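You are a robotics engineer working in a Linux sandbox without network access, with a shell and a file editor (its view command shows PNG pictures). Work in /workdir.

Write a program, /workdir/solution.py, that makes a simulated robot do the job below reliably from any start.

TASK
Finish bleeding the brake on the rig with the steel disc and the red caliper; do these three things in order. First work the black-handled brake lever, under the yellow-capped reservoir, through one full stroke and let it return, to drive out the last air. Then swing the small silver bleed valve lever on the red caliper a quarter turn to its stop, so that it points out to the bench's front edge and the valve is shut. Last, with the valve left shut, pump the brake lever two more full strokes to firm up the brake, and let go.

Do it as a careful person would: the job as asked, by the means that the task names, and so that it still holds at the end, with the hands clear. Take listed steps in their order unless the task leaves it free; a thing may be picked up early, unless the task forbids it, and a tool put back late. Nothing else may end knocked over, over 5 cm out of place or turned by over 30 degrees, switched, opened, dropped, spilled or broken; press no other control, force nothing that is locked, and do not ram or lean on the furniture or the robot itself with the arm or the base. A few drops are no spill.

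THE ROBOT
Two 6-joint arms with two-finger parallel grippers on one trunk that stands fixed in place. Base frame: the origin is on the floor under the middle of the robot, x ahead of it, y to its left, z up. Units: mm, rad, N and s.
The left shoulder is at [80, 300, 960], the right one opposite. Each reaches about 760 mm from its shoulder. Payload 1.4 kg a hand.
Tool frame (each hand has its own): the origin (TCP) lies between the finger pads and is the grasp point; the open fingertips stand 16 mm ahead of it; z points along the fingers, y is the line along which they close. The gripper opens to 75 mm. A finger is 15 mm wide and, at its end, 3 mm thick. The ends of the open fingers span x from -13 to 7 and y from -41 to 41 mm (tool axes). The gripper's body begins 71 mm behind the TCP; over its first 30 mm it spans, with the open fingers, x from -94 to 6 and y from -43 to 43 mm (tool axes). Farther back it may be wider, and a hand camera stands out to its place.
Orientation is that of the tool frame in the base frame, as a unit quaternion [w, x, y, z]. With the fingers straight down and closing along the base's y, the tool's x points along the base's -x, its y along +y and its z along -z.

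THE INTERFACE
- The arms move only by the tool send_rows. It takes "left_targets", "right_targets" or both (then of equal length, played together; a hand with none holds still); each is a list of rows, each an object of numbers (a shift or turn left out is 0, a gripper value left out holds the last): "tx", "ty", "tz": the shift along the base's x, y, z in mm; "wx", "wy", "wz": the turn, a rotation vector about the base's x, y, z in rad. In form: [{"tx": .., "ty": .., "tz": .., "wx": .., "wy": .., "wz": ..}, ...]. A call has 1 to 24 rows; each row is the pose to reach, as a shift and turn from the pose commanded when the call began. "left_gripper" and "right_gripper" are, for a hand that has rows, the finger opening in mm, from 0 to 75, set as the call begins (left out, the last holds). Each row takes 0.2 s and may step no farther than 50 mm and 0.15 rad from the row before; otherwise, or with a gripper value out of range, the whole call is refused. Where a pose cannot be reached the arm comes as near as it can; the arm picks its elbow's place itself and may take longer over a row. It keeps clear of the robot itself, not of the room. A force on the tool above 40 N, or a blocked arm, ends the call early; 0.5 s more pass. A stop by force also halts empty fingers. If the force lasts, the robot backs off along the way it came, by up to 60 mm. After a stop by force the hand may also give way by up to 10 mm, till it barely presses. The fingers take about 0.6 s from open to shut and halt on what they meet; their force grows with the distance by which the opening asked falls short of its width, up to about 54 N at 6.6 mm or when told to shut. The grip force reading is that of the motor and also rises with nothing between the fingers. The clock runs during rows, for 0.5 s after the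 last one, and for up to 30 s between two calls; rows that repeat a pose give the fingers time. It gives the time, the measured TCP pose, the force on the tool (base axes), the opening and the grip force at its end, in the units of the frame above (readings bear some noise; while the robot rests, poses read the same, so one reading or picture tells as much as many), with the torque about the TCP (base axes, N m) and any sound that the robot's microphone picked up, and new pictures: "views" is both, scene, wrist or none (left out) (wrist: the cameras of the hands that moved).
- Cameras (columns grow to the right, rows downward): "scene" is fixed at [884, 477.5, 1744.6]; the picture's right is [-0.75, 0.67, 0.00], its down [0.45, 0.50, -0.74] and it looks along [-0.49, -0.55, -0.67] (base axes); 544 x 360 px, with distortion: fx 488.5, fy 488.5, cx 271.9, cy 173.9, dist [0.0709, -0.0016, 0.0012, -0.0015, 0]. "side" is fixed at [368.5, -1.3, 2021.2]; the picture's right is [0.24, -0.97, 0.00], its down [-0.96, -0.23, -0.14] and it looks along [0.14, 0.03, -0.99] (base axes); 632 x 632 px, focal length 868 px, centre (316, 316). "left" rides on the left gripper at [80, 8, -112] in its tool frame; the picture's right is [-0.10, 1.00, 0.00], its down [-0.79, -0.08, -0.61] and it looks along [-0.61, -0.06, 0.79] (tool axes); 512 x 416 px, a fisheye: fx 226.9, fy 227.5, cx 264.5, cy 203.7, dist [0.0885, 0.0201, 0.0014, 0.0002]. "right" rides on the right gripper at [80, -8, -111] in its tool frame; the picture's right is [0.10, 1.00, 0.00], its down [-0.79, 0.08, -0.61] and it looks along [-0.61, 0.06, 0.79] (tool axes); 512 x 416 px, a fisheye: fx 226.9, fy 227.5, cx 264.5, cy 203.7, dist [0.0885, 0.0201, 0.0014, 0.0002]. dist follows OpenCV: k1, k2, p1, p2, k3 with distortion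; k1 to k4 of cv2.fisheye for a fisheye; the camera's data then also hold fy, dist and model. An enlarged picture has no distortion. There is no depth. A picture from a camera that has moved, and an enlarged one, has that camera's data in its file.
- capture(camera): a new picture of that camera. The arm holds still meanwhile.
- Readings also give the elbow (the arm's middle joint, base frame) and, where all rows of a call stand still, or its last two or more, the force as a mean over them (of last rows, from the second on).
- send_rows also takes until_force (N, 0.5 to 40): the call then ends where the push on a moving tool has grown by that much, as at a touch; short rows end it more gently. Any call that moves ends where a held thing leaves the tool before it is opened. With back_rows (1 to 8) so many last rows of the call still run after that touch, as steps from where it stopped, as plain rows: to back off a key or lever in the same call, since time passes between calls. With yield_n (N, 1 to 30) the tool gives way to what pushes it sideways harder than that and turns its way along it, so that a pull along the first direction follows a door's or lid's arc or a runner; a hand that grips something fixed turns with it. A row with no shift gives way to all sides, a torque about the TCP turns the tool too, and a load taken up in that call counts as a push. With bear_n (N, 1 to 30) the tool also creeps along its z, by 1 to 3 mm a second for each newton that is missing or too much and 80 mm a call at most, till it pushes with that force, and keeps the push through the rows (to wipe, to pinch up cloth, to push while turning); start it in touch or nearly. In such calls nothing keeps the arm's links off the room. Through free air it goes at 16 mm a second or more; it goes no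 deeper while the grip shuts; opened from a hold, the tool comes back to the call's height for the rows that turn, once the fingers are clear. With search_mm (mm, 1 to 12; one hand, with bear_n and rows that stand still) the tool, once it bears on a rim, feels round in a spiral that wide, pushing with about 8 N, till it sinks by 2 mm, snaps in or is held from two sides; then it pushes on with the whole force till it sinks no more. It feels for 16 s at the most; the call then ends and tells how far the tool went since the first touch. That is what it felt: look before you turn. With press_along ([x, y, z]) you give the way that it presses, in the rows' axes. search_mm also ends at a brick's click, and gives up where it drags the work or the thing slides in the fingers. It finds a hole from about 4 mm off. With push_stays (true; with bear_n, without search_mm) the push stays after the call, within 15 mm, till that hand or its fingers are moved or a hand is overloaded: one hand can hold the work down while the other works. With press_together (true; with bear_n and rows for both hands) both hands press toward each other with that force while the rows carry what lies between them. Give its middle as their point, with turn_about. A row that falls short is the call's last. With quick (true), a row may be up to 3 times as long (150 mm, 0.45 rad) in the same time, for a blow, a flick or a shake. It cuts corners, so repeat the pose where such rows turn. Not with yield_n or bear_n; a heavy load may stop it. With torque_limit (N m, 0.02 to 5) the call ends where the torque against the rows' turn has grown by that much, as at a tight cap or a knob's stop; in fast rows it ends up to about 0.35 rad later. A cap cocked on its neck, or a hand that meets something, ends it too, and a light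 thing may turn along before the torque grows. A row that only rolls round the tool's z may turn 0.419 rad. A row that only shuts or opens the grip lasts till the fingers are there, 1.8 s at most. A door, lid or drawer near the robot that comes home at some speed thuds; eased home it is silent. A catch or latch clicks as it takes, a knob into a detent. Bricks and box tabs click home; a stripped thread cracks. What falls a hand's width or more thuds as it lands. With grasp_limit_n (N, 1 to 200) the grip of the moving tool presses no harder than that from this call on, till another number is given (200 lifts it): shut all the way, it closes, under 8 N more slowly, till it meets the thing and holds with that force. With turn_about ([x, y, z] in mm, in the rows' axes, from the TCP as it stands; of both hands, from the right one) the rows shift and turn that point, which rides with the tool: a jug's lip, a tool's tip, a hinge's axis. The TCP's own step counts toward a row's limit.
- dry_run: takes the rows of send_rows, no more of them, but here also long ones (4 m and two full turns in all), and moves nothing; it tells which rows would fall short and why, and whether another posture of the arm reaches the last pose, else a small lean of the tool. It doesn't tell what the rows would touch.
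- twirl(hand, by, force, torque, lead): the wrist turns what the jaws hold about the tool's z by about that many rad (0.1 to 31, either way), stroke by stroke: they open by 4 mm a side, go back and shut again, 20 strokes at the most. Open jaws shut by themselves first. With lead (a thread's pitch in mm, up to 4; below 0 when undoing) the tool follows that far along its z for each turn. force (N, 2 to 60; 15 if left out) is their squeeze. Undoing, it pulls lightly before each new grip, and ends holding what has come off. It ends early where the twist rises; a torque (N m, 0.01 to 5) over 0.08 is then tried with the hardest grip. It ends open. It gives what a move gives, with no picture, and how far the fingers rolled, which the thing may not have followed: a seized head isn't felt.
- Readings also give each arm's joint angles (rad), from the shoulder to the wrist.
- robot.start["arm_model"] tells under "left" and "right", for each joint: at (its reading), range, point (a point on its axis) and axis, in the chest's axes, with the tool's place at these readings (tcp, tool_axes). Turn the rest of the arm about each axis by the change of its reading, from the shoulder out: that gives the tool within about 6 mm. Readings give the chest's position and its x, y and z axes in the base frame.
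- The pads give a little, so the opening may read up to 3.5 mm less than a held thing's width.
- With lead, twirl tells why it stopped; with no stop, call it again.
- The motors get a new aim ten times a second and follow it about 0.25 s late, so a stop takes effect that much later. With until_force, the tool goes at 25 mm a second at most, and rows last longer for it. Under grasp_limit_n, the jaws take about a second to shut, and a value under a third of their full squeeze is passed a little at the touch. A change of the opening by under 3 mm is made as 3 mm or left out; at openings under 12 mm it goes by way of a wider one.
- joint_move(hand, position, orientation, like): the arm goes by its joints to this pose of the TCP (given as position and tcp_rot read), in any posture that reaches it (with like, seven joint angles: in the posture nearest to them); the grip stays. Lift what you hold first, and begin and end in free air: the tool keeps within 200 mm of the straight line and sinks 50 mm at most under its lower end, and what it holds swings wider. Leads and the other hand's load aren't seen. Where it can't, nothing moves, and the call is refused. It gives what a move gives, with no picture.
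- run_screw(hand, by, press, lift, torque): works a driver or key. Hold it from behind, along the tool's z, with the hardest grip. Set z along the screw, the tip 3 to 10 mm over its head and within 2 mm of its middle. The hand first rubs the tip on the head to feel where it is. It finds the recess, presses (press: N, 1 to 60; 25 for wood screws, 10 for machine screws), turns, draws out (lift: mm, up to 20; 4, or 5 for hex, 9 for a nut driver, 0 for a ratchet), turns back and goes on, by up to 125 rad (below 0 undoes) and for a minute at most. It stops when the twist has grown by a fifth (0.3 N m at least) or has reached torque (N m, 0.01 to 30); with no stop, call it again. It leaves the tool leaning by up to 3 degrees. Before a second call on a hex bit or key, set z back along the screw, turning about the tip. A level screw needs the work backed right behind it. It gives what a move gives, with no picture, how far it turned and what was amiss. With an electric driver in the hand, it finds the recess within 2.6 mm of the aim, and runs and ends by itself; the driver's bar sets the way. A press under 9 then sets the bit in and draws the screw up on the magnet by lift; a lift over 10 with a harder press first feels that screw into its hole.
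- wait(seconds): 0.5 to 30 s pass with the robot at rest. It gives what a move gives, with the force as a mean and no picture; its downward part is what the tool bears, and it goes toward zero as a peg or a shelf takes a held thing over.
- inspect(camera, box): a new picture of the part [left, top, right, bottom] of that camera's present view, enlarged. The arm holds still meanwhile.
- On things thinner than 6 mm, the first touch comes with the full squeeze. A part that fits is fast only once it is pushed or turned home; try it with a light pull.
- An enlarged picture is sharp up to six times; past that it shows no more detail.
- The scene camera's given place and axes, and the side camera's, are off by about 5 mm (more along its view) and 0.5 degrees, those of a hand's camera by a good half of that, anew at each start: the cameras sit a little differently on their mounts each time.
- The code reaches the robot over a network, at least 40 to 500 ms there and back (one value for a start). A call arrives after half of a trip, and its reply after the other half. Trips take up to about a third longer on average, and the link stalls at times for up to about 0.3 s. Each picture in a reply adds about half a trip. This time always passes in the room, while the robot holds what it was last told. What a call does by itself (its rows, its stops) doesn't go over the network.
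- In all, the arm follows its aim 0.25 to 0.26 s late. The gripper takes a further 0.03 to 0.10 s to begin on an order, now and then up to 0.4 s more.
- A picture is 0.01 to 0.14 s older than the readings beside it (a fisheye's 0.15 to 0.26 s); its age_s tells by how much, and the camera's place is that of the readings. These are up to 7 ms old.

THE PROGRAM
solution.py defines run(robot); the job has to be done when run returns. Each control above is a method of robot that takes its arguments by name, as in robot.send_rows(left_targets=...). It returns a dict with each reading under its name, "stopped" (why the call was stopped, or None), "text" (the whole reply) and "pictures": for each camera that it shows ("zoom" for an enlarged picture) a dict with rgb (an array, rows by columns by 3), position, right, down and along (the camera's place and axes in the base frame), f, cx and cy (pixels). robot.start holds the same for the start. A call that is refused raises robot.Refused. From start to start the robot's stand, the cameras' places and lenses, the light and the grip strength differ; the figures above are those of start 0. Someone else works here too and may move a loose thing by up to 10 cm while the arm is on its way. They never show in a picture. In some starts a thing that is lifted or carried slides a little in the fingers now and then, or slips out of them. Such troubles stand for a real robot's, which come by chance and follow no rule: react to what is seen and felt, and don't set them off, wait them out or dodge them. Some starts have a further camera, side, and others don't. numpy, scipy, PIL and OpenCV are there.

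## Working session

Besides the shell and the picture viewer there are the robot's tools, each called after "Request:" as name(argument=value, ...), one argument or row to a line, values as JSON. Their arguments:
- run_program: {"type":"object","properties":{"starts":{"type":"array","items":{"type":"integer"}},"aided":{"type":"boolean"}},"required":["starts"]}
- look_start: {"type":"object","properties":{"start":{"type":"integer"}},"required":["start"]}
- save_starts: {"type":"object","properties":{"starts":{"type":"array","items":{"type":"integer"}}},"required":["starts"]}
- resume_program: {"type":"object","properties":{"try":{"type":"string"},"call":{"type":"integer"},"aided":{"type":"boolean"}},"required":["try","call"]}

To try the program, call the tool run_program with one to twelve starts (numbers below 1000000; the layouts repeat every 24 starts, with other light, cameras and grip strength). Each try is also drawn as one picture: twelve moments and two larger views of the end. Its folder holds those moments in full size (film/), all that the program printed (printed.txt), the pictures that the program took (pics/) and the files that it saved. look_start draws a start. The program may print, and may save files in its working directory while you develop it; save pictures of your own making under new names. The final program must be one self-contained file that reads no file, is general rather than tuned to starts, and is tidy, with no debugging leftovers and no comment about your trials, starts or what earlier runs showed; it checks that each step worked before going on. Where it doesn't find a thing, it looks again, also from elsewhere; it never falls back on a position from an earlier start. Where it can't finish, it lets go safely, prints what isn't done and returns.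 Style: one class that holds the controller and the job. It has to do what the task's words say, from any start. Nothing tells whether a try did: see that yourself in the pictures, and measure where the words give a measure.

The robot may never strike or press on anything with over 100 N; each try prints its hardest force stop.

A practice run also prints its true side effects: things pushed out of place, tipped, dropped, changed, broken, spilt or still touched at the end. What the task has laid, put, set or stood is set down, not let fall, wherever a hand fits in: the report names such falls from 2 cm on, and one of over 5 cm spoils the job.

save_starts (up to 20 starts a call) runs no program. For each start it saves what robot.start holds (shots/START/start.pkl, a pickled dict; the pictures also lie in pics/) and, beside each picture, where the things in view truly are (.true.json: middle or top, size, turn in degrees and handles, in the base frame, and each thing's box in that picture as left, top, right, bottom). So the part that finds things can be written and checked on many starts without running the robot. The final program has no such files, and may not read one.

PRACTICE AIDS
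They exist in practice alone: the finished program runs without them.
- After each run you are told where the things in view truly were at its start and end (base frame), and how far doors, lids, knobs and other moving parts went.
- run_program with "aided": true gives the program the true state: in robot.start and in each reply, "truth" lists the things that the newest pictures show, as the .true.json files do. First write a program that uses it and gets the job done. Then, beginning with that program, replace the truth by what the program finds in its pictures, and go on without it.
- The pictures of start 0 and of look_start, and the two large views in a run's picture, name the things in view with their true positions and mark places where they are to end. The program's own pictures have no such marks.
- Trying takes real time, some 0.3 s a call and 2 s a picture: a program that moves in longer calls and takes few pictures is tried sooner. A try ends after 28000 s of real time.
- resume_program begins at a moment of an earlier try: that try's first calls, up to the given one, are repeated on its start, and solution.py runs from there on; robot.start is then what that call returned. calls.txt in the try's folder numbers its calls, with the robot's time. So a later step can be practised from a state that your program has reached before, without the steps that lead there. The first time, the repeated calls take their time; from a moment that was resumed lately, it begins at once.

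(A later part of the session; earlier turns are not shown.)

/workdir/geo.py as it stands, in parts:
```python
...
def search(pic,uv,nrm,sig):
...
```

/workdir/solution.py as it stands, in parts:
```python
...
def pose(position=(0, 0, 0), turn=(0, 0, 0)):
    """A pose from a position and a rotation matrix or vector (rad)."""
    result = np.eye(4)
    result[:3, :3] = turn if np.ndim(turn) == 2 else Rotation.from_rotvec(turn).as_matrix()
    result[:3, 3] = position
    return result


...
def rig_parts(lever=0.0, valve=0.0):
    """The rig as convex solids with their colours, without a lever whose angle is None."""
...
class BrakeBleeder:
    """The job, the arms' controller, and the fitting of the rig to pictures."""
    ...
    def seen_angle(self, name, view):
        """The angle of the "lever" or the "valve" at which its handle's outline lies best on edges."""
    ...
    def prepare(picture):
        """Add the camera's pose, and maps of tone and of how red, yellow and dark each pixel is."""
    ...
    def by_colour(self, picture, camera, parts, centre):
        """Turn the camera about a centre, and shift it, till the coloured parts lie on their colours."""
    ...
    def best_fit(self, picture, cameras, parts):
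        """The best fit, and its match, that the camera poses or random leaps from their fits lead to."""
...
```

View /workdir/runs/018_start105/film.png

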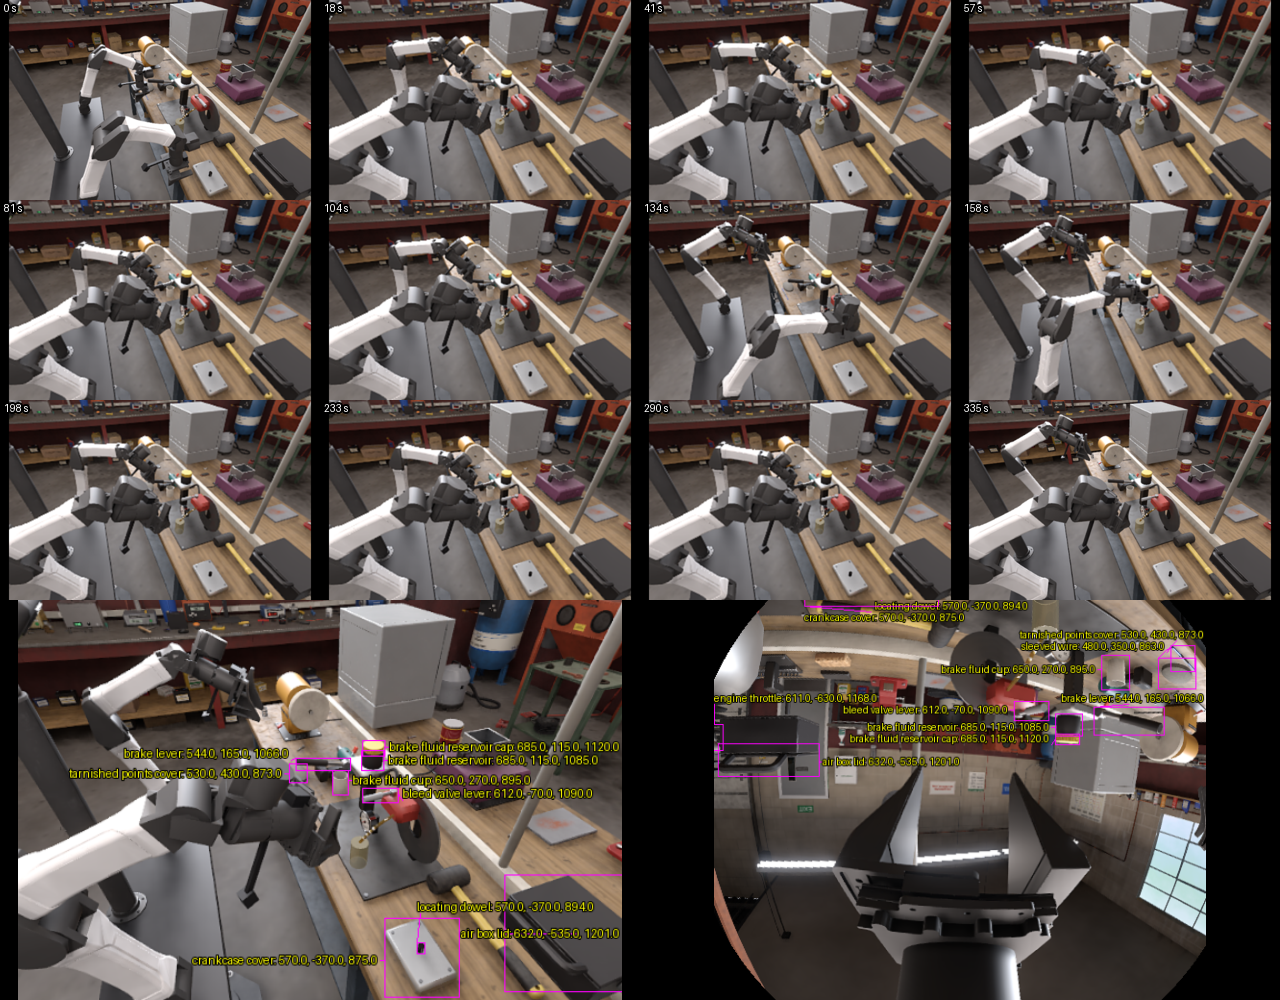

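```bash
cd /workdir && ls runs/018_start105 runs/018_start105/pics | head -70; cut -c1-200 runs/018_start105/calls.txt | head -30
```

```text
runs/018_start105:
calls.txt
film
film.png
pics
printed.txt
solution.py

runs/018_start105/pics:
000_left.json
000_left.png
000_right.json
000_right.png
000_scene.json
000_scene.png
000_side.json
000_side.png
009_left.json
009_left.png
013_left.json
013_left.png
021_left.json
021_left.png
048_left.json
048_left.png
052_left.json
052_left.png
056_left.json
056_left.png
060_left.json
060_left.png
064_left.json
064_left.png
068_left.json
068_left.png
078_left.json
078_left.png
083_right.json
083_right.png
087_right.json
087_right.png
090_right.json
090_right.png
122_right.json
122_right.png
127_left.json
127_left.png
130_left.json
130_left.png
135_left.json
135_left.png
156_left.json
156_left.png
160_left.json
160_left.png
163_left.json
163_left.png
167_left.json
167_left.png
170_left.json
170_left.png
173_left.json
173_left.png
177_left.json
177_left.png
197_left.json
197_left.png
201_left.json
201_left.png
204_left.json
1 3.9 s send_rows
2 5.7 s send_rows
3 8.7 s send_rows
4 10.4 s send_rows
5 12.3 s send_rows
6 13.7 s wait
7 14.2 s capture
8 16.4 s send_rows
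9 17.9 s wait
10 18.3 s capture
11 20.4 s send_rows
12 21.6 s send_rows
13 22.7 s send_rows
14 24.3 s send_rows
15 25.4 s send_rows
16 26.8 s wait
17 27.2 s capture
18 29.4 s send_rows
19 30.6 s send_rows
20 32.7 s send_rows
21 34.5 s send_rows
22 36.0 s send_rows
23 37.6 s send_rows
24 39.2 s send_rows
25 40.8 s send_rows
26 42.3 s send_rows
27 43.7 s send_rows
28 45.1 s send_rows
29 46.4 s send_rows
30 47.7 s send_rows
```

```bash
cd /workdir && cat runs/018_start105/pics/048_left.json; cat > chk.py <<'E'
import sys,glob,json,os,re,importlib.util,numpy as np
from PIL import Image
from multiprocessing import Pool
import cv2; cv2.setNumThreads(1)
sp=importlib.util.spec_from_file_location('S','/workdir/solution.py'); S=importlib.util.module_from_spec(sp); sp.loader.exec_module(S)
def one(d):
    n=int(re.search(r'start(\d+)',d).group(1))
    rig=S.pose((650,{1:-170,2:-120,0:-70}[n%3],1090))
    b=S.BrakeBleeder.__new__(S.BrakeBleeder); b.random=np.random.default_rng(0); b.valve=0.
    out=[]; fs=[f for f in sorted(glob.glob(d+'/pics/*.png')) if not os.path.basename(f).startswith('000') and ('left' in f or 'right' in f)]
    for f in fs:
        j=json.load(open(f[:-4]+'.json')); j['rgb']=np.array(Image.open(f).convert('RGB'))
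        if 'f' not in j: j['f']=j.get('fx')
        j['position']=np.array(j['position'])
        p=b.prepare(j); parts=S.rig_parts(None,None)
        cam=np.linalg.inv(rig)@p['pose']
        g=[cam]+b.by_colour(p,cam,parts,cam[:3,3]+130*cam[:3,2])
        c,q=b.best_fit(p,g,parts)
        if 'left' in os.path.basename(f): out.append('L%.1f%s'%(b.seen_angle('lever',(p,c)),'' if q>.6 else '?'))
        else:
            b.valve=b.seen_angle('valve',(p,c)); out.append('V%.0f%s'%(b.valve,'' if q>.6 else '?'))
    return os.path.basename(d)+': '+' '.join(out)
if __name__=='__main__':
    ds=sorted(sum((glob.glob('runs/%s_start*'%a) for a in sys.argv[1:]),[]))
    with Pool(4) as P:
        for r in P.imap(one,ds): print(r,flush=True)
E
OMP_NUM_THREADS=1 OPENBLAS_NUM_THREADS=1 python3 chk.py 018
```

```text
{"position": [343.1, 174.5, 1056.9], "right": [0.0756, 0.9934, 0.0868], "down": [0.1783, -0.0992, 0.9789], "along": [0.9811, -0.0586, -0.1846], "f": 226.9, "cx": 264.5, "cy": 203.7, "fy": 227.5, "dist": [0.0885, 0.0201, 0.0014, 0.0002], "model": "fisheye", "age_s": 0.198}018_start100: L0.3 L0.6 L0.3 L21.4 L22.4 L22.6 L22.8 L0.6 V1 V0 V0 V90 L0.1 L0.6 L0.3 L21.4 L22.6 L22.8 L22.6 L20.5 L21.0 L22.1 L22.8 L22.8 L22.8 L0.3
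018_start101: L0.3 L0.3 L0.3 L20.7 L22.6 L22.6 L22.6 L0.3 V1 V0 V0 V91 L0.6 L0.6 L0.3 L21.2 L22.8 L22.8 L22.8 L21.0 L22.6 L22.8 L23.1 L0.6
018_start102: L0.6 L0.3 L0.1 L19.8 L21.9 L22.4 L22.6 L0.1 V2 V0 V0 V90 L0.3 L0.6 L0.1 L22.1 L22.6 L22.6 L21.7 L22.8 L22.6 L22.6 L0.1
018_start103: L0.3 L0.6 L0.3 L20.5 L22.1 L22.6 L22.6 L23.1 L0.3 V1 V0 V92 V90 L0.1 L0.6 L0.1 L21.2 L22.8 L23.3 L22.4 L21.4 L22.6 L22.6 L22.6 L0.3
018_start104: L0.8 L0.6 L0.3 L20.7 L21.7 L22.4 L22.6 L22.4 L0.3 V0 V0 V1 V90 L0.3 L0.6 L0.3 L21.7 L21.7 L22.6 L22.6 L22.6 L21.2 L22.1 L22.6 L22.8 L22.6 L0.6
018_start105: L0.8 L0.6 L0.1 L19.3 L21.0 L21.9 L22.6 L22.6 L22.6 L0.6 V0 V0 V0 V90 L0.6 L0.6 L0.1 L18.8 L20.2 L20.7 L21.9 L22.6 L22.6 L22.6 L19.1 L20.7 L21.2 L22.4 L22.6 L22.6 L0.8
```

```bash
cd /workdir && python3 - <<'E'
import glob,os
from PIL import Image
fs=[f for f in sorted(glob.glob('runs/018_start103/pics/*_right.png')) if '000_' not in f]
print(fs)
im=Image.new('RGB',(1024,832))
for i,f in enumerate(fs[:4]): im.paste(Image.open(f),(512*(i%2),416*(i//2)))
im.save('m.jpg',quality=88)
E
```

```text
['runs/018_start103/pics/068_right.png', 'runs/018_start103/pics/072_right.png', 'runs/018_start103/pics/078_right.png', 'runs/018_start103/pics/109_right.png']
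```

View /workdir/m.jpg

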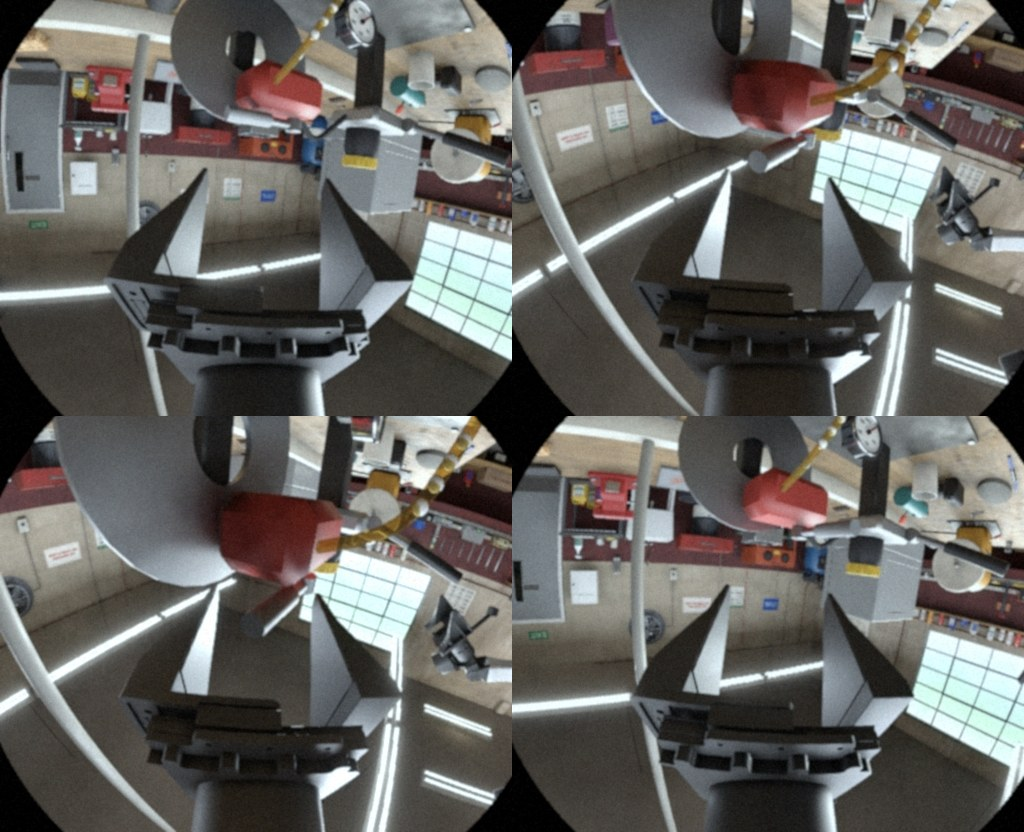

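Request:
run_program(
  starts=[206,307,408,509,610,711,812,913,1014,2115,3216,4317],
  aided=false,
)

```text
start 206: the program ran to its end; ended at 330 s after 176 calls; force stops 0; side effects: none; picture: runs/019_start206/film.png
truly, at the start (base frame, mm): brake lever middle [544.0, 65.0, 1066.0], turned to -0.0 degrees (shut 0.0, open 22.0); bleed valve lever middle [650.0, -208.0, 1090.0], turned to 90.0 degrees (shut 0.0, open 90.0); sleeved wire middle [480.0, 250.0, 863.0], turned 90.0 degrees; tarnished points cover middle [530.0, 330.0, 873.0], turned 90.0 degrees; locating dowel middle [570.0, -470.0, 894.0], slid to 0.0 (shut 0.0, open 10.0); crankcase cover middle [570.0, -470.0, 875.0], turned 90.0 degrees; brake fluid cup middle [650.0, 170.0, 895.0], turned 90.0 degrees; bolt middle [606.0, 511.0, 866.0], turned -147.0 degrees; cordless heat gun middle [689.0, 328.0, 890.0], turned 90.0 degrees; brake bleeding rig gauge needle middle [627.0, -73.0, 913.0], turned to -0.0 degrees (shut 0.0, open 270.0); drill drawer middle [600.0, 500.0, 724.0], slid to 0.0 (shut 0.0, open 340.0); rubber mallet middle [750.0, -460.0, 889.0], turned 90.0 degrees; polishing mop middle [650.0, 511.0, 1040.0], turned to 0.0 degrees (shut 0.0, open 360.0); heat gun switch middle [762.0, 290.0, 943.0], turned to -0.0 degrees (shut 0.0, open 56.0); polisher switch middle [567.0, 700.0, 898.0], turned to -0.0 degrees (shut 0.0, open 56.0)
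truly, at the end (base frame, mm): brake lever middle [544.0, 65.0, 1066.0], turned to -0.0 degrees (shut 0.0, open 22.0); bleed valve lever middle [612.0, -170.0, 1090.0], turned to 0.0 degrees (shut 0.0, open 90.0); sleeved wire middle [480.0, 250.0, 863.0], turned 90.0 degrees; tarnished points cover middle [530.0, 330.0, 873.0], turned 90.0 degrees; polishing mop middle [650.0, 511.0, 1040.0], turned to 0.0 degrees (shut 0.0, open 360.0); locating dowel middle [570.0, -470.0, 894.0], slid to 0.0 (shut 0.0, open 10.0); brake fluid reservoir cap middle [685.0, 15.0, 1120.0], turned 90.0 degrees; crankcase cover middle [570.0, -470.0, 875.0], turned 90.0 degrees; brake fluid reservoir middle [685.0, 15.0, 1085.0], slid to -0.0 (shut 0.0, open 0.0); brake fluid cup middle [650.0, 170.0, 895.0], turned 90.0 degrees; brake bleeding rig gauge needle middle [627.0, -73.0, 913.0], turned to 0.5 degrees (shut 0.0, open 270.0); air box lid middle [632.0, -635.0, 1201.0], turned to -0.0 degrees (shut 0.0, open 100.0); cordless heat gun middle [689.0, 328.0, 890.0], turned 90.0 degrees
truly, parts that move: brake lever turns from 0 (shut) to 22 (open) degrees: -0 at the start, -0 to 22 on the way, -0 at the end; bleed valve lever turns from 0 (shut) to 90 (open) degrees: 90 at the start, -0 to 90 on the way, 0 at the end; locating dowel slides from 0 (shut) to 10 (open) mm: 0 at the start, 0 to 0 on the way, 0 at the end; brake bleeding rig gauge needle turns from 0 (shut) to 270 (open) degrees: -0 at the start, -0 to 93 on the way, 0.5 at the end; drill drawer slides from 0 (shut) to 340 (open) mm: 0 at the start, 0 to 0 on the way, 0 at the end; polishing mop turns from 0 (shut) to 360 (open) degrees: 0 at the start, 0 to 0 on the way, 0 at the end; heat gun switch turns from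 0 (shut) to 56 (open) degrees: -0 at the start, -0 to -0 on the way, -0 at the end; polisher switch turns from 0 (shut) to 56 (open) degrees: -0 at the start, -0 to -0 on the way, -0 at the end
The brake is bled and its valve is shut.

start 307: the program ran to its end; ended at 337 s after 184 calls; force stops 0; side effects: none; picture: runs/019_start307/film.png
truly, at the start (base frame, mm): brake lever middle [544.0, 115.0, 1066.0], turned to -0.0 degrees (shut 0.0, open 22.0); bleed valve lever middle [650.0, -158.0, 1090.0], turned to 90.0 degrees (shut 0.0, open 90.0); sleeved wire middle [480.0, 300.0, 863.0], turned 90.0 degrees; tarnished points cover middle [530.0, 380.0, 873.0], turned 90.0 degrees; locating dowel middle [570.0, -420.0, 894.0], slid to 0.0 (shut 0.0, open 10.0); crankcase cover middle [570.0, -420.0, 875.0], turned 90.0 degrees; brake fluid cup middle [650.0, 220.0, 895.0], turned 90.0 degrees; cordless heat gun middle [689.0, 378.0, 890.0], turned 90.0 degrees; bolt middle [606.0, 561.0, 866.0], turned -147.0 degrees; rubber mallet middle [750.0, -410.0, 889.0], turned 90.0 degrees; drill drawer middle [600.0, 550.0, 724.0], slid to 0.0 (shut 0.0, open 340.0); brake bleeding rig gauge needle middle [627.0, -23.0, 913.0], turned to -0.0 degrees (shut 0.0, open 270.0); heat gun switch middle [762.0, 340.0, 943.0], turned to -0.0 degrees (shut 0.0, open 56.0); polishing mop middle [650.0, 561.0, 1040.0], turned to 0.0 degrees (shut 0.0, open 360.0); brake fluid reservoir middle [685.0, 65.0, 1085.0], slid to -0.0 (shut 0.0, open 0.0); brake fluid reservoir cap middle [685.0, 65.0, 1120.0], turned 90.0 degrees
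truly, at the end (base frame, mm): brake lever middle [544.0, 115.0, 1066.0], turned to -0.0 degrees (shut 0.0, open 22.0); bleed valve lever middle [612.0, -120.0, 1090.0], turned to 0.0 degrees (shut 0.0, open 90.0); sleeved wire middle [480.0, 300.0, 863.0], turned 90.0 degrees; locating dowel middle [570.0, -420.0, 894.0], slid to 0.0 (shut 0.0, open 10.0); tarnished points cover middle [530.0, 380.0, 873.0], turned 90.0 degrees; brake fluid reservoir cap middle [685.0, 65.0, 1120.0], turned 90.0 degrees; crankcase cover middle [570.0, -420.0, 875.0], turned 90.0 degrees; brake fluid reservoir middle [685.0, 65.0, 1085.0], slid to -0.0 (shut 0.0, open 0.0); air box lid middle [632.0, -585.0, 1201.0], turned to -0.0 degrees (shut 0.0, open 100.0); brake fluid cup middle [650.0, 220.0, 895.0], turned 90.0 degrees; polishing mop middle [650.0, 561.0, 1040.0], turned to 0.0 degrees (shut 0.0, open 360.0); brake bleeding rig gauge needle middle [627.0, -23.0, 913.0], turned to 0.4 degrees (shut 0.0, open 270.0)
truly, parts that move: brake lever turns from 0 (shut) to 22 (open) degrees: -0 at the start, -0 to 22 on the way, -0 at the end; bleed valve lever turns from 0 (shut) to 90 (open) degrees: 90 at the start, -0 to 90 on the way, 0 at the end; locating dowel slides from 0 (shut) to 10 (open) mm: 0 at the start, 0 to 0 on the way, 0 at the end; drill drawer slides from 0 (shut) to 340 (open) mm: 0 at the start, 0 to 0 on the way, 0 at the end; brake bleeding rig gauge needle turns from 0 (shut) to 270 (open) degrees: -0 at the start, -0 to 93.1 on the way, 0.4 at the end; heat gun switch turns from 0 (shut) to 56 (open) degrees: -0 at the start, -0 to -0 on the way, -0 at the end; polishing mop turns from 0 (shut) to 360 (open) degrees: 0 at the start, 0 to 0 on the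 way, 0 at the end; brake fluid reservoir slides from 0 (shut) to 0 (open) mm: -0 at the start, -0 to -0 on the way, -0 at the end
The brake is bled and its valve is shut.

start 408: the program ran to its end; ended at 303 s after 184 calls; force stops 0; side effects: none; picture: runs/019_start408/film.png
truly, at the start (base frame, mm): brake lever middle [544.0, 165.0, 1066.0], turned to -0.0 degrees (shut 0.0, open 22.0); bleed valve lever middle [650.0, -108.0, 1090.0], turned to 90.0 degrees (shut 0.0, open 90.0); sleeved wire middle [480.0, 350.0, 863.0], turned 90.0 degrees; tarnished points cover middle [530.0, 430.0, 873.0], turned 90.0 degrees; locating dowel middle [570.0, -370.0, 894.0], slid to 0.0 (shut 0.0, open 10.0); crankcase cover middle [570.0, -370.0, 875.0], turned 90.0 degrees; brake fluid cup middle [650.0, 270.0, 895.0], turned 90.0 degrees; cordless heat gun middle [689.0, 428.0, 890.0], turned 90.0 degrees; rubber mallet middle [750.0, -360.0, 889.0], turned 90.0 degrees; brake bleeding rig gauge needle middle [627.0, 27.0, 913.0], turned to -0.0 degrees (shut 0.0, open 270.0); bolt middle [606.0, 611.0, 866.0], turned -147.0 degrees; heat gun switch middle [762.0, 390.0, 943.0], turned to -0.0 degrees (shut 0.0, open 56.0); drill drawer middle [600.0, 600.0, 724.0], slid to 0.0 (shut 0.0, open 340.0); brake fluid reservoir middle [685.0, 115.0, 1085.0], slid to -0.0 (shut 0.0, open 0.0); brake fluid reservoir cap middle [685.0, 115.0, 1120.0], turned 90.0 degrees; polishing mop middle [650.0, 611.0, 1040.0], turned to 0.0 degrees (shut 0.0, open 360.0)
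truly, at the end (base frame, mm): brake lever middle [544.0, 165.0, 1066.0], turned to -0.0 degrees (shut 0.0, open 22.0); bleed valve lever middle [612.0, -70.0, 1090.0], turned to -0.0 degrees (shut 0.0, open 90.0); brake fluid reservoir cap middle [685.0, 115.0, 1120.0], turned 90.0 degrees; sleeved wire middle [480.0, 350.0, 863.0], turned 90.0 degrees; air box lid middle [632.0, -535.0, 1201.0], turned to -0.0 degrees (shut 0.0, open 100.0); brake fluid reservoir middle [685.0, 115.0, 1085.0], slid to -0.0 (shut 0.0, open 0.0); locating dowel middle [570.0, -370.0, 894.0], slid to 0.0 (shut 0.0, open 10.0); crankcase cover middle [570.0, -370.0, 875.0], turned 90.0 degrees; tarnished points cover middle [530.0, 430.0, 873.0], turned 90.0 degrees; brake fluid cup middle [650.0, 270.0, 895.0], turned 90.0 degrees; engine throttle middle [611.0, -630.0, 1168.0], turned to -0.0 degrees (shut 0.0, open 56.0)
truly, parts that move: brake lever turns from 0 (shut) to 22 (open) degrees: -0 at the start, -0 to 22 on the way, -0 at the end; bleed valve lever turns from 0 (shut) to 90 (open) degrees: 90 at the start, -0 to 90 on the way, -0 at the end; locating dowel slides from 0 (shut) to 10 (open) mm: 0 at the start, 0 to 0 on the way, 0 at the end; brake bleeding rig gauge needle turns from 0 (shut) to 270 (open) degrees: -0 at the start, -0 to 93 on the way, 0.5 at the end; heat gun switch turns from 0 (shut) to 56 (open) degrees: -0 at the start, -0 to -0 on the way, -0 at the end; drill drawer slides from 0 (shut) to 340 (open) mm: 0 at the start, 0 to 0 on the way, 0 at the end; brake fluid reservoir slides from 0 (shut) to 0 (open) mm: -0 at the start, -0 to -0 on the way, -0 at the end; polishing mop turns from 0 (shut) to 360 (open) degrees: 0 at the start, 0 to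 0 on the way, 0 at the end
The brake is bled and its valve is shut.

start 509: the program ran to its end; ended at 250 s after 162 calls; force stops 0; side effects: none; picture: runs/019_start509/film.png
truly, at the start (base frame, mm): brake lever middle [544.0, 115.0, 1066.0], turned to -0.0 degrees (shut 0.0, open 22.0); bleed valve lever middle [650.0, -158.0, 1090.0], turned to 90.0 degrees (shut 0.0, open 90.0); sleeved wire middle [480.0, 300.0, 863.0], turned 90.0 degrees; tarnished points cover middle [530.0, 380.0, 873.0], turned 90.0 degrees; locating dowel middle [570.0, -420.0, 894.0], slid to 0.0 (shut 0.0, open 10.0); crankcase cover middle [570.0, -420.0, 875.0], turned 90.0 degrees; brake fluid cup middle [650.0, 220.0, 895.0], turned 90.0 degrees; cordless heat gun middle [689.0, 378.0, 890.0], turned 90.0 degrees; bolt middle [606.0, 561.0, 866.0], turned -147.0 degrees; rubber mallet middle [750.0, -410.0, 889.0], turned 90.0 degrees; drill drawer middle [600.0, 550.0, 724.0], slid to 0.0 (shut 0.0, open 340.0); brake bleeding rig gauge needle middle [627.0, -23.0, 913.0], turned to -0.0 degrees (shut 0.0, open 270.0); heat gun switch middle [762.0, 340.0, 943.0], turned to -0.0 degrees (shut 0.0, open 56.0); polishing mop middle [650.0, 561.0, 1040.0], turned to 0.0 degrees (shut 0.0, open 360.0); brake fluid reservoir middle [685.0, 65.0, 1085.0], slid to -0.0 (shut 0.0, open 0.0); brake fluid reservoir cap middle [685.0, 65.0, 1120.0], turned 90.0 degrees
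truly, at the end (base frame, mm): brake lever middle [544.0, 115.0, 1066.0], turned to -0.0 degrees (shut 0.0, open 22.0); bleed valve lever middle [612.0, -120.0, 1090.0], turned to 0.0 degrees (shut 0.0, open 90.0); sleeved wire middle [480.0, 300.0, 863.0], turned 90.0 degrees; tarnished points cover middle [530.0, 380.0, 873.0], turned 90.0 degrees; locating dowel middle [570.0, -420.0, 894.0], slid to 0.0 (shut 0.0, open 10.0); brake fluid reservoir cap middle [685.0, 65.0, 1120.0], turned 90.0 degrees; brake fluid reservoir middle [685.0, 65.0, 1085.0], slid to -0.0 (shut 0.0, open 0.0); crankcase cover middle [570.0, -420.0, 875.0], turned 90.0 degrees; air box lid middle [632.0, -585.0, 1201.0], turned to -0.0 degrees (shut 0.0, open 100.0); brake fluid cup middle [650.0, 220.0, 895.0], turned 90.0 degrees; polishing mop middle [650.0, 561.0, 1040.0], turned to 0.0 degrees (shut 0.0, open 360.0); brake bleeding rig gauge needle middle [627.0, -23.0, 913.0], turned to 0.4 degrees (shut 0.0, open 270.0); cordless heat gun middle [689.0, 378.0, 890.0], turned 90.0 degrees
truly, parts that move: brake lever turns from 0 (shut) to 22 (open) degrees: -0 at the start, -0 to 22 on the way, -0 at the end; bleed valve lever turns from 0 (shut) to 90 (open) degrees: 90 at the start, -0 to 90 on the way, 0 at the end; locating dowel slides from 0 (shut) to 10 (open) mm: 0 at the start, 0 to 0 on the way, 0 at the end; drill drawer slides from 0 (shut) to 340 (open) mm: 0 at the start, 0 to 0 on the way, 0 at the end; brake bleeding rig gauge needle turns from 0 (shut) to 270 (open) degrees: -0 at the start, -0 to 93.5 on the way, 0.4 at the end; heat gun switch turns from 0 (shut) to 56 (open) degrees: -0 at the start, -0 to -0 on the way, -0 at the end; polishing mop turns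 from 0 (shut) to 360 (open) degrees: 0 at the start, 0 to 0 on the way, 0 at the end; brake fluid reservoir slides from 0 (shut) to 0 (open) mm: -0 at the start, -0 to -0 on the way, -0 at the end
The brake is bled and its valve is shut.

start 610: the program ran to its end; ended at 270 s after 155 calls; force stops 0; side effects: none; picture: runs/019_start610/film.png
truly, at the start (base frame, mm): brake lever middle [544.0, 65.0, 1066.0], turned to -0.0 degrees (shut 0.0, open 22.0); bleed valve lever middle [650.0, -208.0, 1090.0], turned to 90.0 degrees (shut 0.0, open 90.0); sleeved wire middle [480.0, 250.0, 863.0], turned 90.0 degrees; tarnished points cover middle [530.0, 330.0, 873.0], turned 90.0 degrees; locating dowel middle [570.0, -470.0, 894.0], slid to 0.0 (shut 0.0, open 10.0); crankcase cover middle [570.0, -470.0, 875.0], turned 90.0 degrees; brake fluid cup middle [650.0, 170.0, 895.0], turned 90.0 degrees; bolt middle [606.0, 511.0, 866.0], turned -147.0 degrees; cordless heat gun middle [689.0, 328.0, 890.0], turned 90.0 degrees; brake bleeding rig gauge needle middle [627.0, -73.0, 913.0], turned to -0.0 degrees (shut 0.0, open 270.0); drill drawer middle [600.0, 500.0, 724.0], slid to 0.0 (shut 0.0, open 340.0); rubber mallet middle [750.0, -460.0, 889.0], turned 90.0 degrees; polishing mop middle [650.0, 511.0, 1040.0], turned to 0.0 degrees (shut 0.0, open 360.0); heat gun switch middle [762.0, 290.0, 943.0], turned to -0.0 degrees (shut 0.0, open 56.0); polisher switch middle [567.0, 700.0, 898.0], turned to -0.0 degrees (shut 0.0, open 56.0)
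truly, at the end (base frame, mm): brake lever middle [544.0, 65.0, 1066.0], turned to -0.0 degrees (shut 0.0, open 22.0); bleed valve lever middle [612.0, -170.0, 1090.0], turned to -0.0 degrees (shut 0.0, open 90.0); sleeved wire middle [480.0, 250.0, 863.0], turned 90.0 degrees; tarnished points cover middle [530.0, 330.0, 873.0], turned 90.0 degrees; polishing mop middle [650.0, 511.0, 1040.0], turned to 0.0 degrees (shut 0.0, open 360.0); locating dowel middle [570.0, -470.0, 894.0], slid to 0.0 (shut 0.0, open 10.0); brake fluid reservoir cap middle [685.0, 15.0, 1120.0], turned 90.0 degrees; crankcase cover middle [570.0, -470.0, 875.0], turned 90.0 degrees; brake fluid reservoir middle [685.0, 15.0, 1085.0], slid to -0.0 (shut 0.0, open 0.0); brake bleeding rig gauge needle middle [627.0, -73.0, 913.0], turned to 0.5 degrees (shut 0.0, open 270.0); brake fluid cup middle [650.0, 170.0, 895.0], turned 90.0 degrees; air box lid middle [632.0, -635.0, 1201.0], turned to -0.0 degrees (shut 0.0, open 100.0)
truly, parts that move: brake lever turns from 0 (shut) to 22 (open) degrees: -0 at the start, -0 to 22 on the way, -0 at the end; bleed valve lever turns from 0 (shut) to 90 (open) degrees: 90 at the start, -0 to 90 on the way, -0 at the end; locating dowel slides from 0 (shut) to 10 (open) mm: 0 at the start, 0 to 0 on the way, 0 at the end; brake bleeding rig gauge needle turns from 0 (shut) to 270 (open) degrees: -0 at the start, -0 to 93.4 on the way, 0.5 at the end; drill drawer slides from 0 (shut) to 340 (open) mm: 0 at the start, 0 to 0 on the way, 0 at the end; polishing mop turns from 0 (shut) to 360 (open) degrees: 0 at the start, 0 to 0 on the way, 0 at the end; heat gun switch turns from 0 (shut) to 56 (open) degrees: -0 at the start, -0 to -0 on the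 way, -0 at the end; polisher switch turns from 0 (shut) to 56 (open) degrees: -0 at the start, -0 to -0 on the way, -0 at the end
The brake is bled and its valve is shut.

start 711: the program ran to its end; ended at 275 s after 164 calls; force stops 0; side effects: none; picture: runs/019_start711/film.png
truly, at the start (base frame, mm): brake lever middle [544.0, 115.0, 1066.0], turned to -0.0 degrees (shut 0.0, open 22.0); bleed valve lever middle [650.0, -158.0, 1090.0], turned to 90.0 degrees (shut 0.0, open 90.0); sleeved wire middle [480.0, 300.0, 863.0], turned 90.0 degrees; tarnished points cover middle [530.0, 380.0, 873.0], turned 90.0 degrees; locating dowel middle [570.0, -420.0, 894.0], slid to 0.0 (shut 0.0, open 10.0); crankcase cover middle [570.0, -420.0, 875.0], turned 90.0 degrees; brake fluid cup middle [650.0, 220.0, 895.0], turned 90.0 degrees; cordless heat gun middle [689.0, 378.0, 890.0], turned 90.0 degrees; bolt middle [606.0, 561.0, 866.0], turned -147.0 degrees; rubber mallet middle [750.0, -410.0, 889.0], turned 90.0 degrees; drill drawer middle [600.0, 550.0, 724.0], slid to 0.0 (shut 0.0, open 340.0); brake bleeding rig gauge needle middle [627.0, -23.0, 913.0], turned to -0.0 degrees (shut 0.0, open 270.0); heat gun switch middle [762.0, 340.0, 943.0], turned to -0.0 degrees (shut 0.0, open 56.0); polishing mop middle [650.0, 561.0, 1040.0], turned to 0.0 degrees (shut 0.0, open 360.0); brake fluid reservoir middle [685.0, 65.0, 1085.0], slid to -0.0 (shut 0.0, open 0.0); brake fluid reservoir cap middle [685.0, 65.0, 1120.0], turned 90.0 degrees
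truly, at the end (base frame, mm): brake lever middle [544.0, 115.0, 1066.0], turned to -0.0 degrees (shut 0.0, open 22.0); bleed valve lever middle [612.0, -120.0, 1090.0], turned to -0.0 degrees (shut 0.0, open 90.0); sleeved wire middle [480.0, 300.0, 863.0], turned 90.0 degrees; tarnished points cover middle [530.0, 380.0, 873.0], turned 90.0 degrees; locating dowel middle [570.0, -420.0, 894.0], slid to 0.0 (shut 0.0, open 10.0); brake fluid reservoir cap middle [685.0, 65.0, 1120.0], turned 90.0 degrees; brake fluid reservoir middle [685.0, 65.0, 1085.0], slid to -0.0 (shut 0.0, open 0.0); crankcase cover middle [570.0, -420.0, 875.0], turned 90.0 degrees; air box lid middle [632.0, -585.0, 1201.0], turned to -0.0 degrees (shut 0.0, open 100.0); brake fluid cup middle [650.0, 220.0, 895.0], turned 90.0 degrees; polishing mop middle [650.0, 561.0, 1040.0], turned to 0.0 degrees (shut 0.0, open 360.0); brake bleeding rig gauge needle middle [627.0, -23.0, 913.0], turned to 0.5 degrees (shut 0.0, open 270.0)
truly, parts that move: brake lever turns from 0 (shut) to 22 (open) degrees: -0 at the start, -0 to 22 on the way, -0 at the end; bleed valve lever turns from 0 (shut) to 90 (open) degrees: 90 at the start, -0 to 90 on the way, -0 at the end; locating dowel slides from 0 (shut) to 10 (open) mm: 0 at the start, 0 to 0 on the way, 0 at the end; drill drawer slides from 0 (shut) to 340 (open) mm: 0 at the start, 0 to 0 on the way, 0 at the end; brake bleeding rig gauge needle turns from 0 (shut) to 270 (open) degrees: -0 at the start, -0 to 93 on the way, 0.5 at the end; heat gun switch turns from 0 (shut) to 56 (open) degrees: -0 at the start, -0 to -0 on the way, -0 at the end; polishing mop turns from 0 (shut) to 360 (open) degrees: 0 at the start, 0 to 0 on the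 way, 0 at the end; brake fluid reservoir slides from 0 (shut) to 0 (open) mm: -0 at the start, -0 to -0 on the way, -0 at the end
The brake is bled and its valve is shut.

start 812: the program ran to its end; ended at 302 s after 200 calls; force stops 0; side effects: none; picture: runs/019_start812/film.png
truly, at the start (base frame, mm): brake lever middle [544.0, 115.0, 1066.0], turned to -0.0 degrees (shut 0.0, open 22.0); bleed valve lever middle [650.0, -158.0, 1090.0], turned to 90.0 degrees (shut 0.0, open 90.0); sleeved wire middle [480.0, 300.0, 863.0], turned 90.0 degrees; tarnished points cover middle [530.0, 380.0, 873.0], turned 90.0 degrees; locating dowel middle [570.0, -420.0, 894.0], slid to 0.0 (shut 0.0, open 10.0); crankcase cover middle [570.0, -420.0, 875.0], turned 90.0 degrees; brake fluid cup middle [650.0, 220.0, 895.0], turned 90.0 degrees; cordless heat gun middle [689.0, 378.0, 890.0], turned 90.0 degrees; bolt middle [606.0, 561.0, 866.0], turned -147.0 degrees; rubber mallet middle [750.0, -410.0, 889.0], turned 90.0 degrees; brake bleeding rig gauge needle middle [627.0, -23.0, 913.0], turned to -0.0 degrees (shut 0.0, open 270.0); drill drawer middle [600.0, 550.0, 724.0], slid to 0.0 (shut 0.0, open 340.0); heat gun switch middle [762.0, 340.0, 943.0], turned to -0.0 degrees (shut 0.0, open 56.0); polishing mop middle [650.0, 561.0, 1040.0], turned to 0.0 degrees (shut 0.0, open 360.0); brake fluid reservoir middle [685.0, 65.0, 1085.0], slid to -0.0 (shut 0.0, open 0.0); brake fluid reservoir cap middle [685.0, 65.0, 1120.0], turned 90.0 degrees
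truly, at the end (base frame, mm): brake lever middle [544.0, 115.0, 1066.0], turned to -0.0 degrees (shut 0.0, open 22.0); bleed valve lever middle [612.0, -120.0, 1090.0], turned to 0.0 degrees (shut 0.0, open 90.0); sleeved wire middle [480.0, 300.0, 863.0], turned 90.0 degrees; tarnished points cover middle [530.0, 380.0, 873.0], turned 90.0 degrees; brake fluid reservoir cap middle [685.0, 65.0, 1120.0], turned 90.0 degrees; locating dowel middle [570.0, -420.0, 894.0], slid to 0.0 (shut 0.0, open 10.0); brake fluid reservoir middle [685.0, 65.0, 1085.0], slid to -0.0 (shut 0.0, open 0.0); crankcase cover middle [570.0, -420.0, 875.0], turned 90.0 degrees; air box lid middle [632.0, -585.0, 1201.0], turned to -0.0 degrees (shut 0.0, open 100.0); brake fluid cup middle [650.0, 220.0, 895.0], turned 90.0 degrees; polishing mop middle [650.0, 561.0, 1040.0], turned to 0.0 degrees (shut 0.0, open 360.0)
truly, parts that move: brake lever turns from 0 (shut) to 22 (open) degrees: -0 at the start, -0 to 22 on the way, -0 at the end; bleed valve lever turns from 0 (shut) to 90 (open) degrees: 90 at the start, -0 to 90 on the way, 0 at the end; locating dowel slides from 0 (shut) to 10 (open) mm: 0 at the start, 0 to 0 on the way, 0 at the end; brake bleeding rig gauge needle turns from 0 (shut) to 270 (open) degrees: -0 at the start, -0 to 93.4 on the way, 0.5 at the end; drill drawer slides from 0 (shut) to 340 (open) mm: 0 at the start, 0 to 0 on the way, 0 at the end; heat gun switch turns from 0 (shut) to 56 (open) degrees: -0 at the start, -0 to -0 on the way, -0 at the end; polishing mop turns from 0 (shut) to 360 (open) degrees: 0 at the start, 0 to 0 on the way, 0 at the end; brake fluid reservoir slides from 0 (shut) to 0 (open) mm: -0 at the start, -0 to -0 on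 the way, -0 at the end
The brake is bled and its valve is shut.

start 913: the program ran to its end; ended at 231 s after 152 calls; force stops 0; side effects: none; picture: runs/019_start913/film.png
truly, at the start (base frame, mm): brake lever middle [544.0, 65.0, 1066.0], turned to -0.0 degrees (shut 0.0, open 22.0); bleed valve lever middle [650.0, -208.0, 1090.0], turned to 90.0 degrees (shut 0.0, open 90.0); sleeved wire middle [480.0, 250.0, 863.0], turned 90.0 degrees; tarnished points cover middle [530.0, 330.0, 873.0], turned 90.0 degrees; locating dowel middle [570.0, -470.0, 894.0], slid to 0.0 (shut 0.0, open 10.0); crankcase cover middle [570.0, -470.0, 875.0], turned 90.0 degrees; brake fluid cup middle [650.0, 170.0, 895.0], turned 90.0 degrees; bolt middle [606.0, 511.0, 866.0], turned -147.0 degrees; cordless heat gun middle [689.0, 328.0, 890.0], turned 90.0 degrees; brake bleeding rig gauge needle middle [627.0, -73.0, 913.0], turned to -0.0 degrees (shut 0.0, open 270.0); drill drawer middle [600.0, 500.0, 724.0], slid to 0.0 (shut 0.0, open 340.0); rubber mallet middle [750.0, -460.0, 889.0], turned 90.0 degrees; polishing mop middle [650.0, 511.0, 1040.0], turned to 0.0 degrees (shut 0.0, open 360.0); heat gun switch middle [762.0, 290.0, 943.0], turned to -0.0 degrees (shut 0.0, open 56.0); polisher switch middle [567.0, 700.0, 898.0], turned to -0.0 degrees (shut 0.0, open 56.0)
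truly, at the end (base frame, mm): brake lever middle [544.0, 65.0, 1066.0], turned to -0.0 degrees (shut 0.0, open 22.0); bleed valve lever middle [612.0, -170.0, 1090.0], turned to -0.0 degrees (shut 0.0, open 90.0); sleeved wire middle [480.0, 250.0, 863.0], turned 90.0 degrees; tarnished points cover middle [530.0, 330.0, 873.0], turned 90.0 degrees; polishing mop middle [650.0, 511.0, 1040.0], turned to 0.0 degrees (shut 0.0, open 360.0); locating dowel middle [570.0, -470.0, 894.0], slid to 0.0 (shut 0.0, open 10.0); crankcase cover middle [570.0, -470.0, 875.0], turned 90.0 degrees; brake fluid reservoir cap middle [685.0, 15.0, 1120.0], turned 90.0 degrees; brake bleeding rig gauge needle middle [627.0, -73.0, 913.0], turned to 0.5 degrees (shut 0.0, open 270.0); brake fluid reservoir middle [685.0, 15.0, 1085.0], slid to -0.0 (shut 0.0, open 0.0); air box lid middle [632.0, -635.0, 1201.0], turned to -0.0 degrees (shut 0.0, open 100.0); brake fluid cup middle [650.0, 170.0, 895.0], turned 90.0 degrees
truly, parts that move: brake lever turns from 0 (shut) to 22 (open) degrees: -0 at the start, -0 to 22 on the way, -0 at the end; bleed valve lever turns from 0 (shut) to 90 (open) degrees: 90 at the start, -0 to 90 on the way, -0 at the end; locating dowel slides from 0 (shut) to 10 (open) mm: 0 at the start, 0 to 0 on the way, 0 at the end; brake bleeding rig gauge needle turns from 0 (shut) to 270 (open) degrees: -0 at the start, -0 to 93.2 on the way, 0.5 at the end; drill drawer slides from 0 (shut) to 340 (open) mm: 0 at the start, 0 to 0 on the way, 0 at the end; polishing mop turns from 0 (shut) to 360 (open) degrees: 0 at the start, 0 to 0 on the way, 0 at the end; heat gun switch turns from 0 (shut) to 56 (open) degrees: -0 at the start, -0 to -0 on the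 way, -0 at the end; polisher switch turns from 0 (shut) to 56 (open) degrees: -0 at the start, -0 to -0 on the way, -0 at the end
The brake is bled and its valve is shut.

start 1014: the program ran to its end; ended at 260 s after 148 calls; force stops 0; side effects: none; picture: runs/019_start1014/film.png
truly, at the start (base frame, mm): brake lever middle [544.0, 165.0, 1066.0], turned to -0.0 degrees (shut 0.0, open 22.0); bleed valve lever middle [650.0, -108.0, 1090.0], turned to 90.0 degrees (shut 0.0, open 90.0); sleeved wire middle [480.0, 350.0, 863.0], turned 90.0 degrees; tarnished points cover middle [530.0, 430.0, 873.0], turned 90.0 degrees; locating dowel middle [570.0, -370.0, 894.0], slid to 0.0 (shut 0.0, open 10.0); crankcase cover middle [570.0, -370.0, 875.0], turned 90.0 degrees; brake fluid cup middle [650.0, 270.0, 895.0], turned 90.0 degrees; cordless heat gun middle [689.0, 428.0, 890.0], turned 90.0 degrees; rubber mallet middle [750.0, -360.0, 889.0], turned 90.0 degrees; brake bleeding rig gauge needle middle [627.0, 27.0, 913.0], turned to -0.0 degrees (shut 0.0, open 270.0); bolt middle [606.0, 611.0, 866.0], turned -147.0 degrees; heat gun switch middle [762.0, 390.0, 943.0], turned to -0.0 degrees (shut 0.0, open 56.0); drill drawer middle [600.0, 600.0, 724.0], slid to 0.0 (shut 0.0, open 340.0); brake fluid reservoir middle [685.0, 115.0, 1085.0], slid to -0.0 (shut 0.0, open 0.0); brake fluid reservoir cap middle [685.0, 115.0, 1120.0], turned 90.0 degrees; polishing mop middle [650.0, 611.0, 1040.0], turned to 0.0 degrees (shut 0.0, open 360.0)
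truly, at the end (base frame, mm): brake lever middle [544.0, 165.0, 1066.0], turned to -0.0 degrees (shut 0.0, open 22.0); bleed valve lever middle [612.0, -70.0, 1090.0], turned to -0.0 degrees (shut 0.0, open 90.0); brake fluid reservoir cap middle [685.0, 115.0, 1120.0], turned 90.0 degrees; sleeved wire middle [480.0, 350.0, 863.0], turned 90.0 degrees; air box lid middle [632.0, -535.0, 1201.0], turned to -0.0 degrees (shut 0.0, open 100.0); brake fluid reservoir middle [685.0, 115.0, 1085.0], slid to -0.0 (shut 0.0, open 0.0); locating dowel middle [570.0, -370.0, 894.0], slid to 0.0 (shut 0.0, open 10.0); tarnished points cover middle [530.0, 430.0, 873.0], turned 90.0 degrees; crankcase cover middle [570.0, -370.0, 875.0], turned 90.0 degrees; brake fluid cup middle [650.0, 270.0, 895.0], turned 90.0 degrees; engine throttle middle [611.0, -630.0, 1168.0], turned to -0.0 degrees (shut 0.0, open 56.0)
truly, parts that move: brake lever turns from 0 (shut) to 22 (open) degrees: -0 at the start, -0 to 22 on the way, -0 at the end; bleed valve lever turns from 0 (shut) to 90 (open) degrees: 90 at the start, -0 to 90 on the way, -0 at the end; locating dowel slides from 0 (shut) to 10 (open) mm: 0 at the start, 0 to 0 on the way, 0 at the end; brake bleeding rig gauge needle turns from 0 (shut) to 270 (open) degrees: -0 at the start, -0 to 93.4 on the way, 0.4 at the end; heat gun switch turns from 0 (shut) to 56 (open) degrees: -0 at the start, -0 to -0 on the way, -0 at the end; drill drawer slides from 0 (shut) to 340 (open) mm: 0 at the start, 0 to 0 on the way, 0 at the end; brake fluid reservoir slides from 0 (shut) to 0 (open) mm: -0 at the start, -0 to -0 on the way, -0 at the end; polishing mop turns from 0 (shut) to 360 (open) degrees: 0 at the start, 0 to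 0 on the way, 0 at the end
The brake is bled and its valve is shut.

start 2115: the program ran to its end; ended at 277 s after 154 calls; force stops 0; side effects: none; picture: runs/019_start2115/film.png
truly, at the start (base frame, mm): brake lever middle [544.0, 165.0, 1066.0], turned to -0.0 degrees (shut 0.0, open 22.0); bleed valve lever middle [650.0, -108.0, 1090.0], turned to 90.0 degrees (shut 0.0, open 90.0); sleeved wire middle [480.0, 350.0, 863.0], turned 90.0 degrees; tarnished points cover middle [530.0, 430.0, 873.0], turned 90.0 degrees; locating dowel middle [570.0, -370.0, 894.0], slid to 0.0 (shut 0.0, open 10.0); crankcase cover middle [570.0, -370.0, 875.0], turned 90.0 degrees; brake fluid cup middle [650.0, 270.0, 895.0], turned 90.0 degrees; cordless heat gun middle [689.0, 428.0, 890.0], turned 90.0 degrees; rubber mallet middle [750.0, -360.0, 889.0], turned 90.0 degrees; brake bleeding rig gauge needle middle [627.0, 27.0, 913.0], turned to -0.0 degrees (shut 0.0, open 270.0); heat gun switch middle [762.0, 390.0, 943.0], turned to -0.0 degrees (shut 0.0, open 56.0); bolt middle [606.0, 611.0, 866.0], turned -147.0 degrees; drill drawer middle [600.0, 600.0, 724.0], slid to 0.0 (shut 0.0, open 340.0); brake fluid reservoir middle [685.0, 115.0, 1085.0], slid to -0.0 (shut 0.0, open 0.0); brake fluid reservoir cap middle [685.0, 115.0, 1120.0], turned 90.0 degrees; polishing mop middle [650.0, 611.0, 1040.0], turned to 0.0 degrees (shut 0.0, open 360.0)
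truly, at the end (base frame, mm): brake lever middle [544.0, 165.0, 1066.0], turned to -0.0 degrees (shut 0.0, open 22.0); bleed valve lever middle [612.0, -70.0, 1090.0], turned to 0.0 degrees (shut 0.0, open 90.0); sleeved wire middle [480.0, 350.0, 863.0], turned 90.0 degrees; brake fluid reservoir cap middle [685.0, 115.0, 1120.0], turned 90.0 degrees; brake fluid reservoir middle [685.0, 115.0, 1085.0], slid to -0.0 (shut 0.0, open 0.0); air box lid middle [632.0, -535.0, 1201.0], turned to -0.0 degrees (shut 0.0, open 100.0); locating dowel middle [570.0, -370.0, 894.0], slid to 0.0 (shut 0.0, open 10.0); tarnished points cover middle [530.0, 430.0, 873.0], turned 90.0 degrees; crankcase cover middle [570.0, -370.0, 875.0], turned 90.0 degrees; brake fluid cup middle [650.0, 270.0, 895.0], turned 90.0 degrees; engine throttle middle [611.0, -630.0, 1168.0], turned to -0.0 degrees (shut 0.0, open 56.0); brake bleeding rig gauge needle middle [627.0, 27.0, 913.0], turned to 0.5 degrees (shut 0.0, open 270.0)
truly, parts that move: brake lever turns from 0 (shut) to 22 (open) degrees: -0 at the start, -0 to 22 on the way, -0 at the end; bleed valve lever turns from 0 (shut) to 90 (open) degrees: 90 at the start, -0 to 90 on the way, 0 at the end; locating dowel slides from 0 (shut) to 10 (open) mm: 0 at the start, 0 to 0 on the way, 0 at the end; brake bleeding rig gauge needle turns from 0 (shut) to 270 (open) degrees: -0 at the start, -0 to 93.4 on the way, 0.5 at the end; heat gun switch turns from 0 (shut) to 56 (open) degrees: -0 at the start, -0 to -0 on the way, -0 at the end; drill drawer slides from 0 (shut) to 340 (open) mm: 0 at the start, 0 to 0 on the way, 0 at the end; brake fluid reservoir slides from 0 (shut) to 0 (open) mm: -0 at the start, -0 to -0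 on the way, -0 at the end; polishing mop turns from 0 (shut) to 360 (open) degrees: 0 at the start, 0 to 0 on the way, 0 at the end
The brake is bled and its valve is shut.

start 3216: the program ran to its end; ended at 377 s after 181 calls; force stops 0; side effects: none; picture: runs/019_start3216/film.png
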